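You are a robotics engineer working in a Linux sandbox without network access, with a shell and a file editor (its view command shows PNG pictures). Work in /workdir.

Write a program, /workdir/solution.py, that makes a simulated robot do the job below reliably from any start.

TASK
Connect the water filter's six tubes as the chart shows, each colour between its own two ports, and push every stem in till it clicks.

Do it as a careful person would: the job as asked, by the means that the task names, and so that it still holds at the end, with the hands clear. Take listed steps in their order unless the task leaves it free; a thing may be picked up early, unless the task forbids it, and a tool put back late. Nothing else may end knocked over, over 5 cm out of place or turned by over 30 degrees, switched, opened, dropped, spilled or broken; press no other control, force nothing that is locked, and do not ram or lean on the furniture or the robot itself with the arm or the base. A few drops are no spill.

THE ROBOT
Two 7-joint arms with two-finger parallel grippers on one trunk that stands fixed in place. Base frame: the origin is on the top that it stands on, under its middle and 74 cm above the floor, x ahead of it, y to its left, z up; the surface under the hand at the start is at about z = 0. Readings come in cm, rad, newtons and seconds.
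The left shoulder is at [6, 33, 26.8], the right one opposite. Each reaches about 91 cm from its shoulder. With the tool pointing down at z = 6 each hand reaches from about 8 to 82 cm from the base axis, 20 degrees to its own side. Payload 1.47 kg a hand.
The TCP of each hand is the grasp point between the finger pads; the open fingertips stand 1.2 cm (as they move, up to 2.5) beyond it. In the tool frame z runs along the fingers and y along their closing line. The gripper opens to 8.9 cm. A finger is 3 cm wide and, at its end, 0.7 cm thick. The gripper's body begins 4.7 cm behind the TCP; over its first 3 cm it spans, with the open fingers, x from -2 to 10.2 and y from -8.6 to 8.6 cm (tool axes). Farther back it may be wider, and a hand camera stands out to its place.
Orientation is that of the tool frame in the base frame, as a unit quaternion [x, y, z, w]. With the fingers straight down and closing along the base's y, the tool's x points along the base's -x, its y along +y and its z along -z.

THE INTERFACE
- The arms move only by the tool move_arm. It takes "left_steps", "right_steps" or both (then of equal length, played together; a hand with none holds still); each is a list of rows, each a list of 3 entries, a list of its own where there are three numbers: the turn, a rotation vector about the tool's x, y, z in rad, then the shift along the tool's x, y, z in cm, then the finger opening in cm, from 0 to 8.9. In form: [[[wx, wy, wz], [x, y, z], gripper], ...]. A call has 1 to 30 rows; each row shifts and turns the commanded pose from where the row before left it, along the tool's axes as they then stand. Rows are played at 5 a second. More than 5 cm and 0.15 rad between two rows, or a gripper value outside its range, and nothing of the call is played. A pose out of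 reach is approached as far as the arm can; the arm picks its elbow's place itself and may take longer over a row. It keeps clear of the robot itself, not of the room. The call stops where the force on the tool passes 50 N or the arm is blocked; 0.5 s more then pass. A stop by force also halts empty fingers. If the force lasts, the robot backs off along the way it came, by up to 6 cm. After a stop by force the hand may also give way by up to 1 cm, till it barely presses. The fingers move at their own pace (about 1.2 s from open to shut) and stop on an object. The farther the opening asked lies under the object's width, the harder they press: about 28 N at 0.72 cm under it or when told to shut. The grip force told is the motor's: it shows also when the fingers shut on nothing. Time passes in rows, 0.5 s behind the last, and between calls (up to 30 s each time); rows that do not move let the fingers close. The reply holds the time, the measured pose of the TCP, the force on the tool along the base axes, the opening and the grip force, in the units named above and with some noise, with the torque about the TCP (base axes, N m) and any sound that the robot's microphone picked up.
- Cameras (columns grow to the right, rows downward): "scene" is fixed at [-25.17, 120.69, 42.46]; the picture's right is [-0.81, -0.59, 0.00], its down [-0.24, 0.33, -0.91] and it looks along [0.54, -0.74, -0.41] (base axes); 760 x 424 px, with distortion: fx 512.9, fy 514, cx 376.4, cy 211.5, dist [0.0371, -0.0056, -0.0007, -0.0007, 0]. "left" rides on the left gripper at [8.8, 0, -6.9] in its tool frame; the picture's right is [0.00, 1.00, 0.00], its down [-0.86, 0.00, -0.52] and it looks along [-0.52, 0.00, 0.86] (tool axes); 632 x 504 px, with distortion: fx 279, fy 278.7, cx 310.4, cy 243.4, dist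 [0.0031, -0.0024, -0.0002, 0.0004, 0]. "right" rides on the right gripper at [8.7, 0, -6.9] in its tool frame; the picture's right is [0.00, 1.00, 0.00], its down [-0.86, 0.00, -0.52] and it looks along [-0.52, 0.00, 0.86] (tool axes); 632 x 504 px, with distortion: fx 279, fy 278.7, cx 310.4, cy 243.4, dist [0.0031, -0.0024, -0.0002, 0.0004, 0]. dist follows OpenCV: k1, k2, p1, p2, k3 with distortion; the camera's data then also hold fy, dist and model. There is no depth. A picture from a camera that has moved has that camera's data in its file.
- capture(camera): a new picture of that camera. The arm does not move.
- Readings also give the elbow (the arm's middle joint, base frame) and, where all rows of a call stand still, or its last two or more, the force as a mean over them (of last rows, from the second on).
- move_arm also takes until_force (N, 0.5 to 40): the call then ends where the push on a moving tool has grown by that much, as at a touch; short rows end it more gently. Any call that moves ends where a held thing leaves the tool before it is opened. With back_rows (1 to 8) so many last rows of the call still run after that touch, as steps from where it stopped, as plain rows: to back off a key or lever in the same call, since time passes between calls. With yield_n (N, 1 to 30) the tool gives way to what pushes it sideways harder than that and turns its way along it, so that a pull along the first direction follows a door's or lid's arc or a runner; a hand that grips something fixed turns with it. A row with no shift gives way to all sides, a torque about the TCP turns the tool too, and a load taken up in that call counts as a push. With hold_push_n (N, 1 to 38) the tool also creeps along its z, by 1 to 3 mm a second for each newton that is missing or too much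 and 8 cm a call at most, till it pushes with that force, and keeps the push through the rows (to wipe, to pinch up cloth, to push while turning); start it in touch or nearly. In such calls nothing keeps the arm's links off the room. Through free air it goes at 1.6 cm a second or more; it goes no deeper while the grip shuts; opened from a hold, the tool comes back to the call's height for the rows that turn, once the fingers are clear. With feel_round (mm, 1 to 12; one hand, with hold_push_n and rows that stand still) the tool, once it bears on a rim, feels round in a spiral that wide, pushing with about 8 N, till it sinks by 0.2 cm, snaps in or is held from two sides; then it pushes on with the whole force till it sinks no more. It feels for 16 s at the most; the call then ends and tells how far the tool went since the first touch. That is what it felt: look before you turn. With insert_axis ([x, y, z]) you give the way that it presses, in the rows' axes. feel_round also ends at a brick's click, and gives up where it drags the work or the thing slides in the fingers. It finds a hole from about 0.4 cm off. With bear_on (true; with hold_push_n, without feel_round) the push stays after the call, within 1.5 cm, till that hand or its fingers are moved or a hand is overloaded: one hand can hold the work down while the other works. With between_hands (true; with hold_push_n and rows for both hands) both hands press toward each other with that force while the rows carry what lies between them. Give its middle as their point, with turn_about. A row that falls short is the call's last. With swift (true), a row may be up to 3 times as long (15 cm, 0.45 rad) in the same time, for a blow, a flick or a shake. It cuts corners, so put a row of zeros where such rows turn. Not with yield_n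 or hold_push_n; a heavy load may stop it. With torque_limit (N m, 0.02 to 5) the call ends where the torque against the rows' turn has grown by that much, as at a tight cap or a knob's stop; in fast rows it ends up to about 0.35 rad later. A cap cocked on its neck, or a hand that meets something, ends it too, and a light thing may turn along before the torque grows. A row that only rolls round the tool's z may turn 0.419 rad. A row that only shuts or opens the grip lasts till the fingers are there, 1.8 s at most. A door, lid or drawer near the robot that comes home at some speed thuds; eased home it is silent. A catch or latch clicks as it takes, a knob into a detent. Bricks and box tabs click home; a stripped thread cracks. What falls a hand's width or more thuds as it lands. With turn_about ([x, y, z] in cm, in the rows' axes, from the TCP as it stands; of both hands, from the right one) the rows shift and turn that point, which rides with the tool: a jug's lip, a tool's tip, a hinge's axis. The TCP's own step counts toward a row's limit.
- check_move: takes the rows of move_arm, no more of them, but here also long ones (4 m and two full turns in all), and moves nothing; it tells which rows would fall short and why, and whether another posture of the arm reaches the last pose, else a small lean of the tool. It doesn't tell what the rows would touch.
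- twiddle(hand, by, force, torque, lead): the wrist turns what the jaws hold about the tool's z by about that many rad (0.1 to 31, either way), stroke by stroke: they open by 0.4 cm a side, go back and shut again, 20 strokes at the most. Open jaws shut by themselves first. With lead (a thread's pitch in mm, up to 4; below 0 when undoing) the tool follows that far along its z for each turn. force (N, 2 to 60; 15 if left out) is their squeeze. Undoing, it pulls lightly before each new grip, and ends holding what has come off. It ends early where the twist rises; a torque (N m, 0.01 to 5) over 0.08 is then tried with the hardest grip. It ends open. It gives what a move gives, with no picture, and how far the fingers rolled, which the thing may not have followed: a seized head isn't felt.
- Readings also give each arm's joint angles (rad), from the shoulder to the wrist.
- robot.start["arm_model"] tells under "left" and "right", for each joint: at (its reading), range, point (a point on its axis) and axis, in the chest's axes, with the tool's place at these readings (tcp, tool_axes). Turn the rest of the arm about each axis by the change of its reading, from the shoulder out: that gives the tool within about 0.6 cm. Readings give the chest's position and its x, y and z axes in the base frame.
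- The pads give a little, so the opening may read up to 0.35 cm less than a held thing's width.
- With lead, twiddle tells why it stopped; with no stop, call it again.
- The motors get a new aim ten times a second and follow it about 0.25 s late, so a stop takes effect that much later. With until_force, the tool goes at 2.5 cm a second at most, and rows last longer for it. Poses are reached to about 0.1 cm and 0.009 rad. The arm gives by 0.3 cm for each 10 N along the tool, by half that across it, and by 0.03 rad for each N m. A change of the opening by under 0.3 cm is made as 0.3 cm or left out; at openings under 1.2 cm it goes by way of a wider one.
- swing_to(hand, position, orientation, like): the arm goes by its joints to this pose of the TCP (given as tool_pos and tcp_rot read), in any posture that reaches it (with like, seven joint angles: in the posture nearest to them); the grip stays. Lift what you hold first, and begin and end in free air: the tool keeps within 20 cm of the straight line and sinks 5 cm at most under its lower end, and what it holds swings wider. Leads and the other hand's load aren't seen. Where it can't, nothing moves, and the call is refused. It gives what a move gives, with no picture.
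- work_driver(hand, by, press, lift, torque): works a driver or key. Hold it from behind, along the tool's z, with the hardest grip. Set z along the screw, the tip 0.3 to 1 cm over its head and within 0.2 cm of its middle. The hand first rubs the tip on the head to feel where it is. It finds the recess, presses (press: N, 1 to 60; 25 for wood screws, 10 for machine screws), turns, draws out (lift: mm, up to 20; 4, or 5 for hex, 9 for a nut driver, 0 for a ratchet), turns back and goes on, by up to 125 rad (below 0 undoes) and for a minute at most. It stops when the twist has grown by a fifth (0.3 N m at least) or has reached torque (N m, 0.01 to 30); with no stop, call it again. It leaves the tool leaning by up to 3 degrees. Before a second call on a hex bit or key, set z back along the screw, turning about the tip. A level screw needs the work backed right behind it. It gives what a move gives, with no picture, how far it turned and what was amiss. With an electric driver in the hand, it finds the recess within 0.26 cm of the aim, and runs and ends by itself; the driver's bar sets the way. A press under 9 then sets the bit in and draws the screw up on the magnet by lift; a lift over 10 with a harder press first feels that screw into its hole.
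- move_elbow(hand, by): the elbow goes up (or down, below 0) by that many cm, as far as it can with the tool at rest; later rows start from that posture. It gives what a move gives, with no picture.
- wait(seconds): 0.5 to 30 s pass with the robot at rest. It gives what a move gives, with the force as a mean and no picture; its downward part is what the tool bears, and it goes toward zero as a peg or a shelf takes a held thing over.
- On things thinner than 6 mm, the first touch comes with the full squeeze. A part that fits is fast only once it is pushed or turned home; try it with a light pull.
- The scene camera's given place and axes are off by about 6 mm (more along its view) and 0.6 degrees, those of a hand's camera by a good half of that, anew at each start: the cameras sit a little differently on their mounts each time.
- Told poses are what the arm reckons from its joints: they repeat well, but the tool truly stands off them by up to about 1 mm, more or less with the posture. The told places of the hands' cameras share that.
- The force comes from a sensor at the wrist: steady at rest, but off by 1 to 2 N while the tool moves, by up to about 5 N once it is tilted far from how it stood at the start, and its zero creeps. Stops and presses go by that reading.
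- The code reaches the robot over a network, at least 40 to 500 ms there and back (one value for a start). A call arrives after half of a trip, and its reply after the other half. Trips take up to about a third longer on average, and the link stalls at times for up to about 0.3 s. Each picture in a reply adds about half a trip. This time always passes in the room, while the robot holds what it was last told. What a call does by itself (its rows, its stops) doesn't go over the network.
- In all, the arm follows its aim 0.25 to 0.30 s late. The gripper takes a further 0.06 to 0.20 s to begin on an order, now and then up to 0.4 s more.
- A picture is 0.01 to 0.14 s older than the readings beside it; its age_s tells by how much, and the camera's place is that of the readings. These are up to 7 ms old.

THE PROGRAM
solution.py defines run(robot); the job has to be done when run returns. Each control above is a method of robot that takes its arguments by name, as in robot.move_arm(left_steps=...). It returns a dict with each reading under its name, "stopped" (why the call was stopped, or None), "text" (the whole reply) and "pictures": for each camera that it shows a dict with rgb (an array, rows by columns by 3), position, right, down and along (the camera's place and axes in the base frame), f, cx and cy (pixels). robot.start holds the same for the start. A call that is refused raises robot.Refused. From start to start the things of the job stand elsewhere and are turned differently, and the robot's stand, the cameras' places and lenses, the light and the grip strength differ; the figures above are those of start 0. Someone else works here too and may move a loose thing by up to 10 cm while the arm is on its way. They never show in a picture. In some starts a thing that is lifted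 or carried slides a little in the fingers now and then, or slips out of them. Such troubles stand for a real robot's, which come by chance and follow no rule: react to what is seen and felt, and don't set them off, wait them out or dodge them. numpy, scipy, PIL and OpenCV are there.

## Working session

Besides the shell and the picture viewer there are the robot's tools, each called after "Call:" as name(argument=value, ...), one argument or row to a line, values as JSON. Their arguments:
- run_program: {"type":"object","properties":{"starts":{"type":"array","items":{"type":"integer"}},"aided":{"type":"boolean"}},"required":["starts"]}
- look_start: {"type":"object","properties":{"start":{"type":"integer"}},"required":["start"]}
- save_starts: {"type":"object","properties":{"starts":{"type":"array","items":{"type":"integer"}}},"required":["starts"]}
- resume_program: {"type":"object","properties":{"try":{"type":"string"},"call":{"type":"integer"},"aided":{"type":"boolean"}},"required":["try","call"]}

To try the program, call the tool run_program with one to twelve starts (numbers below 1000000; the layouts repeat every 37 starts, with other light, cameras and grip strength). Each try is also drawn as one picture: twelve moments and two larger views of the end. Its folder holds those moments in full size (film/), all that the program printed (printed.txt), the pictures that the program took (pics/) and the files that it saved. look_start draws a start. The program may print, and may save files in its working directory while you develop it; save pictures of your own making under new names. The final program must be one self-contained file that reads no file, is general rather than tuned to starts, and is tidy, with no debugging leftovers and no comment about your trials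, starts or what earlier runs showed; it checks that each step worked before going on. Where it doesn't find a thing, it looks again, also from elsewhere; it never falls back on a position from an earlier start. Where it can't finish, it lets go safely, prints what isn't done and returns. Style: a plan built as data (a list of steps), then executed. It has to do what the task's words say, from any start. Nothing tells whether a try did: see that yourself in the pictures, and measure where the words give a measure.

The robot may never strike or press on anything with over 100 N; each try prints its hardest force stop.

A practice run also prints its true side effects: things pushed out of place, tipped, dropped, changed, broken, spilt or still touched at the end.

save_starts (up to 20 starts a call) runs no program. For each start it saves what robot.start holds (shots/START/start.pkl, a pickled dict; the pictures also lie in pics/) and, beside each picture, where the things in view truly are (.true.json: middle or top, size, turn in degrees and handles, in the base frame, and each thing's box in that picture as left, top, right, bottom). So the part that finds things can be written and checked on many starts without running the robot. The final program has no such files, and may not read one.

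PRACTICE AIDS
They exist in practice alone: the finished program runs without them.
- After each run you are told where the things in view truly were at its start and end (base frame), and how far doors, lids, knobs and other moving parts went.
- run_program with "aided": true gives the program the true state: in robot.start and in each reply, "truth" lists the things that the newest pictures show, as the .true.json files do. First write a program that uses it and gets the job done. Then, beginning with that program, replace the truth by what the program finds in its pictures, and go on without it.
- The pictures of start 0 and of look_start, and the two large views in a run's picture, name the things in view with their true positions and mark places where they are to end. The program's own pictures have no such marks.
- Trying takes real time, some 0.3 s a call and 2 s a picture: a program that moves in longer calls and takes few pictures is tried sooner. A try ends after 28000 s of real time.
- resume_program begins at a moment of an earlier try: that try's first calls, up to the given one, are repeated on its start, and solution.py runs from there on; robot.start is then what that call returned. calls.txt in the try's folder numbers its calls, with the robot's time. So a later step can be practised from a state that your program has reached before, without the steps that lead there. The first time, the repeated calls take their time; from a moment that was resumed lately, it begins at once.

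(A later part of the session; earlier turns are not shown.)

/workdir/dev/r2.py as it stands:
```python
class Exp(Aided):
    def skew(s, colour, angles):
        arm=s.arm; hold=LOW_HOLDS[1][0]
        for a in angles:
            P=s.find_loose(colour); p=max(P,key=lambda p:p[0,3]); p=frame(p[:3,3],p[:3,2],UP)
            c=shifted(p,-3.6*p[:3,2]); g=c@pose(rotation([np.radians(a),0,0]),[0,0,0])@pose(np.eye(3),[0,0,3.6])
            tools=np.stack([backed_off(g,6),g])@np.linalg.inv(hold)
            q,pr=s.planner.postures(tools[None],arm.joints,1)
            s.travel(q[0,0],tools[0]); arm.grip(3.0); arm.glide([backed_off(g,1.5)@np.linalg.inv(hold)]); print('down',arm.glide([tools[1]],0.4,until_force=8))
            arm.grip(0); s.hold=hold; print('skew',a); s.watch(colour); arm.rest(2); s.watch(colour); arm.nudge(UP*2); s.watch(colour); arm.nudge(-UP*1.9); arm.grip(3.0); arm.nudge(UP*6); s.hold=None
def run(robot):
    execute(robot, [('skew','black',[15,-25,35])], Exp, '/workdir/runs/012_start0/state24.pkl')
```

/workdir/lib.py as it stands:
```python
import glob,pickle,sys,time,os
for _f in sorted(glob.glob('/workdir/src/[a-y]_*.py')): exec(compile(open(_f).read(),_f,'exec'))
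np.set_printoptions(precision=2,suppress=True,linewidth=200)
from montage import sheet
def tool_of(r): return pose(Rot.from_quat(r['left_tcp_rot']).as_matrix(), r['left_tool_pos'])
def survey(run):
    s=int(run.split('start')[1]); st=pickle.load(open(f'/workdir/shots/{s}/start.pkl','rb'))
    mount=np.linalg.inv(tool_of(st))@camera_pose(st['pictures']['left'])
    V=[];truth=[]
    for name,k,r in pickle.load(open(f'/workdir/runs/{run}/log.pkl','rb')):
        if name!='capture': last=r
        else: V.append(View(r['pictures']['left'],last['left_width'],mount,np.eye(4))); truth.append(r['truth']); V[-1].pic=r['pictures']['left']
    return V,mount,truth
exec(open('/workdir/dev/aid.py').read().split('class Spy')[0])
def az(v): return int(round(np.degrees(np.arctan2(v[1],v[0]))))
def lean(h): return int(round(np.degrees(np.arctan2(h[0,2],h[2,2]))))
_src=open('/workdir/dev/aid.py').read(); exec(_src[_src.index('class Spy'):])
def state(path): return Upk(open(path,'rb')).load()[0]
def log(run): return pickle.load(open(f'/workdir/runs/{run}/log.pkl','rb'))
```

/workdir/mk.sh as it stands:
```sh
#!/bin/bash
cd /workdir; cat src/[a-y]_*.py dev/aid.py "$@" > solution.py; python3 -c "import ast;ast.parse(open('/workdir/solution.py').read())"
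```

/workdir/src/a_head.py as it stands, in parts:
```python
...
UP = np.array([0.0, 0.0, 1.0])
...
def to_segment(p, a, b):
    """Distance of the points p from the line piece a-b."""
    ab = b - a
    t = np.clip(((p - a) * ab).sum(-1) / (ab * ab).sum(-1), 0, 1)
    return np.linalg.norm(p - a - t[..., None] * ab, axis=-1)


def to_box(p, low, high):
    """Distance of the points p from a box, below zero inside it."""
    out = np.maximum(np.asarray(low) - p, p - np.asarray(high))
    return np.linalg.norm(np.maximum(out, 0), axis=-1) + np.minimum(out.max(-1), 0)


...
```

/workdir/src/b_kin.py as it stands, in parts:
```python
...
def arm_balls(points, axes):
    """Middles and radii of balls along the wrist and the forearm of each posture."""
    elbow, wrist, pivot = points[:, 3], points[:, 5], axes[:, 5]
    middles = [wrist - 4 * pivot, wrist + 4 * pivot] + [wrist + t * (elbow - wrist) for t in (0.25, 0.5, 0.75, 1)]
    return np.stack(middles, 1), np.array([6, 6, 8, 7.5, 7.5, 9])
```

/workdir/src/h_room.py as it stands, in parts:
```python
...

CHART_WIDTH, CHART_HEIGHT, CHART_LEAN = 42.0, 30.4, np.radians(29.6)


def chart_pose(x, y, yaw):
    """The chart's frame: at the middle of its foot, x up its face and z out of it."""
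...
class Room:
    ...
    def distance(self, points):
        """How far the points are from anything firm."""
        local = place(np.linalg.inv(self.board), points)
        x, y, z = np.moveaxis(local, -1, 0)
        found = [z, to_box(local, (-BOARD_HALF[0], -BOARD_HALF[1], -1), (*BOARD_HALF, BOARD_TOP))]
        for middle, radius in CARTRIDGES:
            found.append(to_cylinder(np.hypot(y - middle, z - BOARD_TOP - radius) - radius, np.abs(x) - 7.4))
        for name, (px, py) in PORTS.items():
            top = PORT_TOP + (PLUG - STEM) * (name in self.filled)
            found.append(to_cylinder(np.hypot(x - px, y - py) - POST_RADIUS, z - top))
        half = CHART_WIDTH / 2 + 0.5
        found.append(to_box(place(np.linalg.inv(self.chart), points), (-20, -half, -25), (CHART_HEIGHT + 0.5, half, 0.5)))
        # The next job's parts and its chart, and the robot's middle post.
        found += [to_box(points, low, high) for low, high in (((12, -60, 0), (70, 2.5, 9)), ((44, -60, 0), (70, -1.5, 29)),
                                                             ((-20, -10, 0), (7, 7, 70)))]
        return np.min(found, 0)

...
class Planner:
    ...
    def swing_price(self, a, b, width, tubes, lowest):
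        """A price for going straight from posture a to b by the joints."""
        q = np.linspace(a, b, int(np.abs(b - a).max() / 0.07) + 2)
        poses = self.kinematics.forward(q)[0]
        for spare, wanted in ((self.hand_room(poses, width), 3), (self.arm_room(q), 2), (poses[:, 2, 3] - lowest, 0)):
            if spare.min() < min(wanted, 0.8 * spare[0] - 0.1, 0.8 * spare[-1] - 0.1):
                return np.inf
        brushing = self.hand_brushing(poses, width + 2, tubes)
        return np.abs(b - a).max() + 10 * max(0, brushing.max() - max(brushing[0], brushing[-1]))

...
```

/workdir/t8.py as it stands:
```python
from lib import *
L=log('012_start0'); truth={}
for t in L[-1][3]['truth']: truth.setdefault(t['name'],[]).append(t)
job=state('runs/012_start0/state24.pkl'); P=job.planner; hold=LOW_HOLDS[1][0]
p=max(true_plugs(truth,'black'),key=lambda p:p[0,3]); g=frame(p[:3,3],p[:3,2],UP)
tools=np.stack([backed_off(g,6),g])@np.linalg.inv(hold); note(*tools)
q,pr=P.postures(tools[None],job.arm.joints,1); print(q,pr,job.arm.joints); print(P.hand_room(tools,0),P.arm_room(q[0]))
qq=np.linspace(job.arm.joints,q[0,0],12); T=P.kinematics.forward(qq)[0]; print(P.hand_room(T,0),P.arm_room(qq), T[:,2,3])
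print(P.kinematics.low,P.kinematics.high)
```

View /workdir/v/a.png

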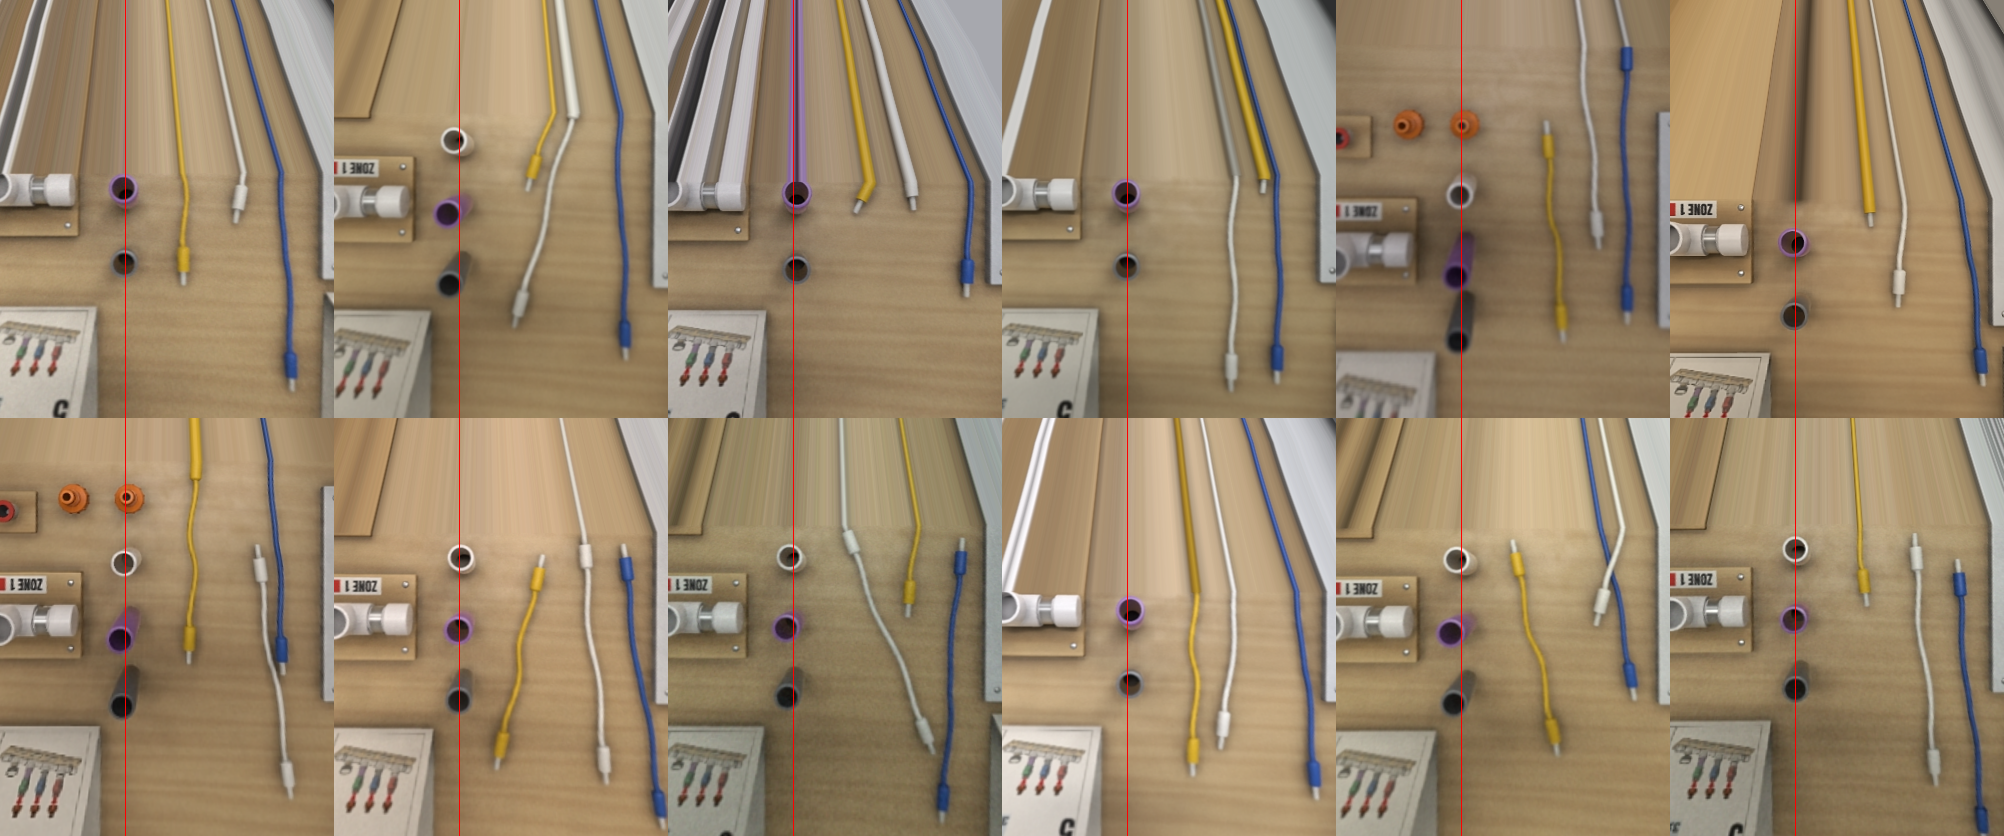

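View /workdir/runs/012_start0/film.png

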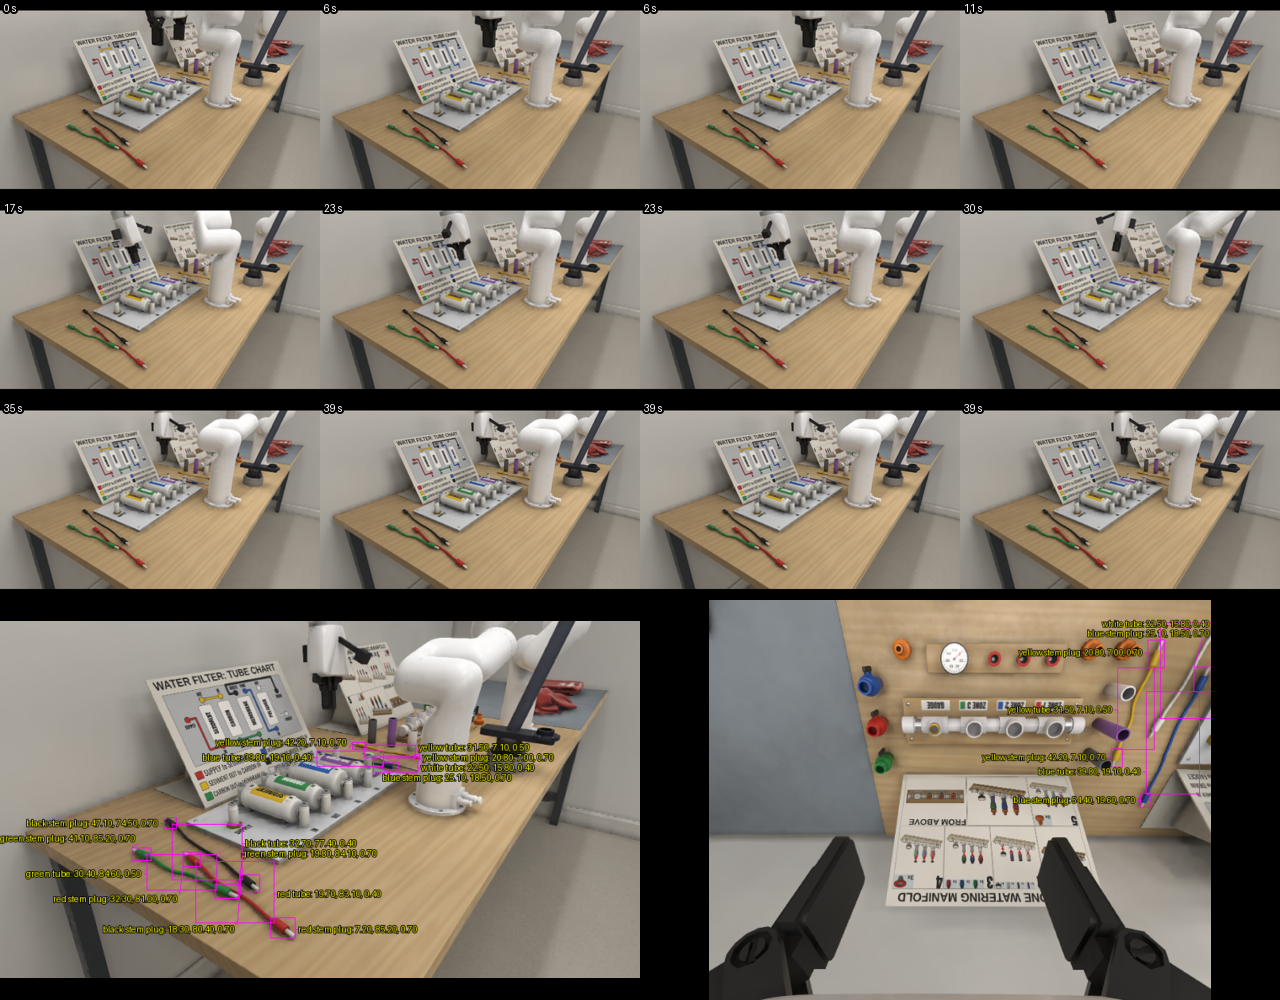

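```bash
cd /workdir && python3 - <<'EOF'
s=open('src/h_room.py').read()
old=s[s.index("        # The next job's parts and its chart"):s.index("        return np.min(found, 0)")]
new='''        found += [to_box(local, low, high) for low, high in NEXT_BENCH]
        found += [to_segment(points, 0 * UP, 70 * UP) - 3, to_box(points, (-12, -5, 0), (6, 5, 14))]  # the robot's trunk
'''
s=s.replace(old,new)
s=s.replace("CHART_WIDTH, CHART_HEIGHT, CHART_LEAN = 42.0, 30.4, np.radians(29.6)\n","""CHART_WIDTH, CHART_HEIGHT, CHART_LEAN = 42.0, 30.4, np.radians(29.6)
# Boxes in the board's frame to keep out of: the parts and the chart of the work place next to this one.
NEXT_BENCH = [((-15, -110, 0), (14, -46.3, 8.3)), ((13, -110, 0), (40, -49.5, 29))]
""")
s=s.replace("if spare.min() < min(wanted, 0.8 * spare[0] - 0.1, 0.8 * spare[-1] - 0.1):","if spare.min() < min(wanted, *(end - 0.2 * abs(end) - 0.1 for end in spare[[0, -1]])):")
open('src/h_room.py','w').write(s)
s=open('src/b_kin.py').read()
s=s.replace("np.array([6, 6, 8, 7.5, 7.5, 9])","np.array([6, 6, 8, 7.5, 7.5, 8])")
open('src/b_kin.py','w').write(s)
EOF
python3 t8.py; ./mk.sh dev/r2.py
```

```text
<[44.69 74.97  8.79] z az-11 pol125 x az-11> <[44.69 74.97  2.79] z az-11 pol125 x az-11>
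[[[-1.23  0.49  0.16  2.02  1.32  0.87 -2.33]
  [-1.24  0.64  0.18  1.97  1.38  0.82 -2.46]]] [0.28] [-1.47 -1.31  0.95  2.52  0.72  1.67  2.15]
[4.83 0.15] [14.46  9.74]
[12.28 14.43 15.23 14.06 12.59 11.12  9.71  8.16  6.41  4.67  5.18  4.83] [-1.9  -0.89  1.22  4.33  8.21 12.64 17.43 22.38 23.08 23.71 19.18 14.46] [21.89 23.98 26.41 28.85 30.88 32.08 32.07 30.55 27.39 22.57 16.27  8.79]
[-3.05 -2.02 -3.05 -0.05 -3.05 -1.66 -3.05] [3.05 2.06 3.05 3.16 3.05 3.11 3.05]
```

Call:
resume_program(
  try="012_start0",
  call=24,
  aided=true,
)

```text
start 0: the program ran to its end; ended at 83 s after 40 calls; force stops 0; side effects: none; picture: runs/014_start0/film.png
truly, at the start (base frame, cm): red tube middle [19.7, 83.1, 0.4]; red stem plug middle [7.2, 85.2, 0.7], turned 80.0 degrees; red stem plug middle [32.3, 81.0, 0.7], turned 80.0 degrees; yellow tube middle [31.5, 7.1, 0.5]; yellow stem plug middle [20.8, 7.0, 0.7], turned 90.0 degrees; yellow stem plug middle [42.2, 7.1, 0.7], turned 90.0 degrees; green tube middle [30.4, 84.6, 0.5]; green stem plug middle [19.8, 84.1, 0.7], turned 93.0 degrees; green stem plug middle [41.1, 85.2, 0.7], turned 93.0 degrees; blue tube middle [39.8, 19.1, 0.4]; blue stem plug middle [25.1, 18.5, 0.7], turned 92.0 degrees; blue stem plug middle [54.4, 19.6, 0.7], turned 92.0 degrees; black tube middle [32.7, 77.4, 0.4]; black stem plug middle [18.3, 80.4, 0.7], turned 79.0 degrees; black stem plug middle [47.1, 74.5, 0.7], turned 79.0 degrees; white tube middle [22.5, 15.8, 0.4]
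truly, at the end (base frame, cm): red tube middle [19.7, 83.1, 0.4]; red stem plug middle [7.2, 85.2, 0.7], turned 80.0 degrees; red stem plug middle [32.3, 81.0, 0.7], turned 80.0 degrees; yellow tube middle [31.5, 7.1, 0.5]; yellow stem plug middle [20.8, 7.0, 0.7], turned 90.0 degrees; yellow stem plug middle [42.2, 7.1, 0.7], turned 90.0 degrees; green tube middle [30.4, 84.6, 0.5]; green stem plug middle [19.8, 84.1, 0.7], turned 93.0 degrees; green stem plug middle [41.1, 85.2, 0.7], turned 93.0 degrees; blue tube middle [39.8, 19.1, 0.4]; blue stem plug middle [25.1, 18.5, 0.7], turned 92.0 degrees; blue stem plug middle [54.4, 19.6, 0.7], turned 92.0 degrees; black tube middle [33.3, 76.5, 0.4]; black stem plug middle [19.0, 79.5, 0.7], turned 74.0 degrees; black stem plug middle [47.9, 75.0, 0.7], turned 88.0 degrees; white tube middle [22.5, 15.8, 0.4]
== skew black [15, -25, 35] at call 24
down True
skew 15
  in hand 31 tip [-0.01  0.28  0.1 ] ang [-0.18  5.09] F [-0.61  0.2   0.96] [ 0.   -0.06 -0.02] w 1.45 q [-0.94  0.56 -0.09  2.1   1.83  0.8  -2.55] t 48.60
  in hand 33 tip [-0.01  0.26  0.11] ang [-0.19  5.04] F [-0.08  0.72  2.51] [ 0.01 -0.07 -0.02] w 1.45 q [-0.94  0.56 -0.09  2.1   1.83  0.8  -2.55] t 51.40
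  in hand 35 tip [-0.04  0.22  0.11] ang [-0.09  4.15] F [-0.6  0.1 -0.1] [-0.01 -0.03 -0.02] w 1.45 q [-0.93  0.51 -0.1   2.12  1.79  0.79 -2.5 ] t 52.60
down True
skew -25
  in hand 44 tip [-0.1  -0.84  0.16] ang [ -0.14 -12.08] F [-0.78  0.47  1.18] [-0.02 -0.07  0.03] w 1.48 q [-1.11  0.78 -0.03  1.71  1.13  1.17 -2.42] t 61.80
  in hand 46 tip [-0.1  -0.84  0.16] ang [ -0.14 -12.08] F [-0.64  0.99  2.47] [-0.02 -0.08  0.03] w 1.48 q [-1.11  0.78 -0.03  1.71  1.13  1.17 -2.42] t 64.70
  in hand 48 tip [-0.1  -0.69  0.22] ang [ -0.14 -10.12] F [-0.4  0.3 -0.2] [-0.02 -0.04 -0.01] w 1.48 q [-1.11  0.73 -0.03  1.72  1.11  1.18 -2.4 ] t 65.90
down True
skew 35
  in hand 57 tip [-0.08  0.94  0.24] ang [-0.12 15.6 ] F [-0.88  1.69  1.48] [-0.02 -0.04 -0.23] w 1.51 q [-0.71  0.53 -0.24  2.17  2.19  0.72 -2.59] t 75.50
  in hand 59 tip [-0.08  1.    0.23] ang [-0.13 15.45] F [-0.63  2.27  2.8 ] [-0.08 -0.06 -0.43] w 1.51 q [-0.71  0.53 -0.24  2.17  2.19  0.72 -2.59] t 78.40
  in hand 61 tip [-0.1   0.86  0.23] ang [ 0.01 14.8 ] F [-0.4 -0.2  0.2] [0.01 0.   0.  ] w 1.48 q [-0.7   0.47 -0.24  2.19  2.16  0.68 -2.56] t 79.60
   took 165 s
```

```bash
cd /workdir; for d in runs/010_* runs/012* runs/013* runs/014*; do echo $d $(stat -c '%y' $d/solution.py | cut -c12-19) $(stat -c '%y' $d/log.pkl | cut -c12-19) $(stat -c '%y' $d/film.png | cut -c12-19) $(tail -1 $d/calls.txt | cut -c1-30); done; ls -la --time-style=full-iso runs/010_start1/pics | cut -c30- | head -30; cat runs/014_start0/calls.txt | sed -n 24,45p | cut -c1-100; nproc; uptime
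```

```text
runs/010_start1 22:09:29 22:11:27 00:00:00 36 47.8 s capture
runs/010_start20 22:09:32 22:11:29 00:00:00 36 47.1 s capture
runs/010_start3 22:09:31 22:11:29 00:00:00 36 45.8 s capture
runs/010_start31 22:09:28 22:11:21 00:00:00 36 46.3 s capture
runs/012_start0 22:23:40 22:25:14 00:00:00 25 38.9 s capture
runs/013_start0 22:35:09 22:36:38 00:00:00 25 36.8 s capture
runs/014_start0 22:37:39 22:40:25 00:00:00 64 83.0 s move_arm

96 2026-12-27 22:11:27.133040291 +0000 .
96 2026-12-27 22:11:39.272011562 +0000 ..
70 1970-01-01 00:00:00.000000000 +0000 000_left.json
09 1970-01-01 00:00:00.000000000 +0000 000_left.png
71 1970-01-01 00:00:00.000000000 +0000 000_right.json
03 1970-01-01 00:00:00.000000000 +0000 000_right.png
75 1970-01-01 00:00:00.000000000 +0000 000_scene.json
81 1970-01-01 00:00:00.000000000 +0000 000_scene.png
73 1970-01-01 00:00:00.000000000 +0000 007_left.json
37 1970-01-01 00:00:00.000000000 +0000 007_left.png
72 1970-01-01 00:00:00.000000000 +0000 011_left.json
60 1970-01-01 00:00:00.000000000 +0000 011_left.png
70 1970-01-01 00:00:00.000000000 +0000 014_left.json
48 1970-01-01 00:00:00.000000000 +0000 014_left.png
73 1970-01-01 00:00:00.000000000 +0000 018_left.json
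17 1970-01-01 00:00:00.000000000 +0000 018_left.png
74 1970-01-01 00:00:00.000000000 +0000 021_left.json
91 1970-01-01 00:00:00.000000000 +0000 021_left.png
75 1970-01-01 00:00:00.000000000 +0000 025_left.json
19 1970-01-01 00:00:00.000000000 +0000 025_left.png
73 1970-01-01 00:00:00.000000000 +0000 029_left.json
88 1970-01-01 00:00:00.000000000 +0000 029_left.png
76 1970-01-01 00:00:00.000000000 +0000 032_left.json
66 1970-01-01 00:00:00.000000000 +0000 032_left.png
77 1970-01-01 00:00:00.000000000 +0000 036_left.json
11 1970-01-01 00:00:00.000000000 +0000 036_left.png
74 1970-01-01 00:00:00.000000000 +0000 040_left.json
81 1970-01-01 00:00:00.000000000 +0000 040_left.png
70 1970-01-01 00:00:00.000000000 +0000 043_left.json
24 36.6 s capture
25 36.8 s capture
26 42.9 s swing_to
27 44.4 s move_arm
28 45.6 s move_arm
29 47.1 s move_arm
30 48.6 s move_arm
31 48.7 s capture
32 51.4 s wait
33 51.5 s capture
34 52.6 s move_arm
35 52.8 s capture
36 53.7 s move_arm
37 55.0 s move_arm
38 56.0 s move_arm
39 56.1 s capture
40 57.8 s swing_to
41 58.9 s move_arm
42 60.4 s move_arm
43 61.8 s move_arm
44 62.0 s capture
45 64.7 s wait
2
 22:40:54 up  1:33,  0 users,  load average: 0.00, 0.02, 0.00
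```

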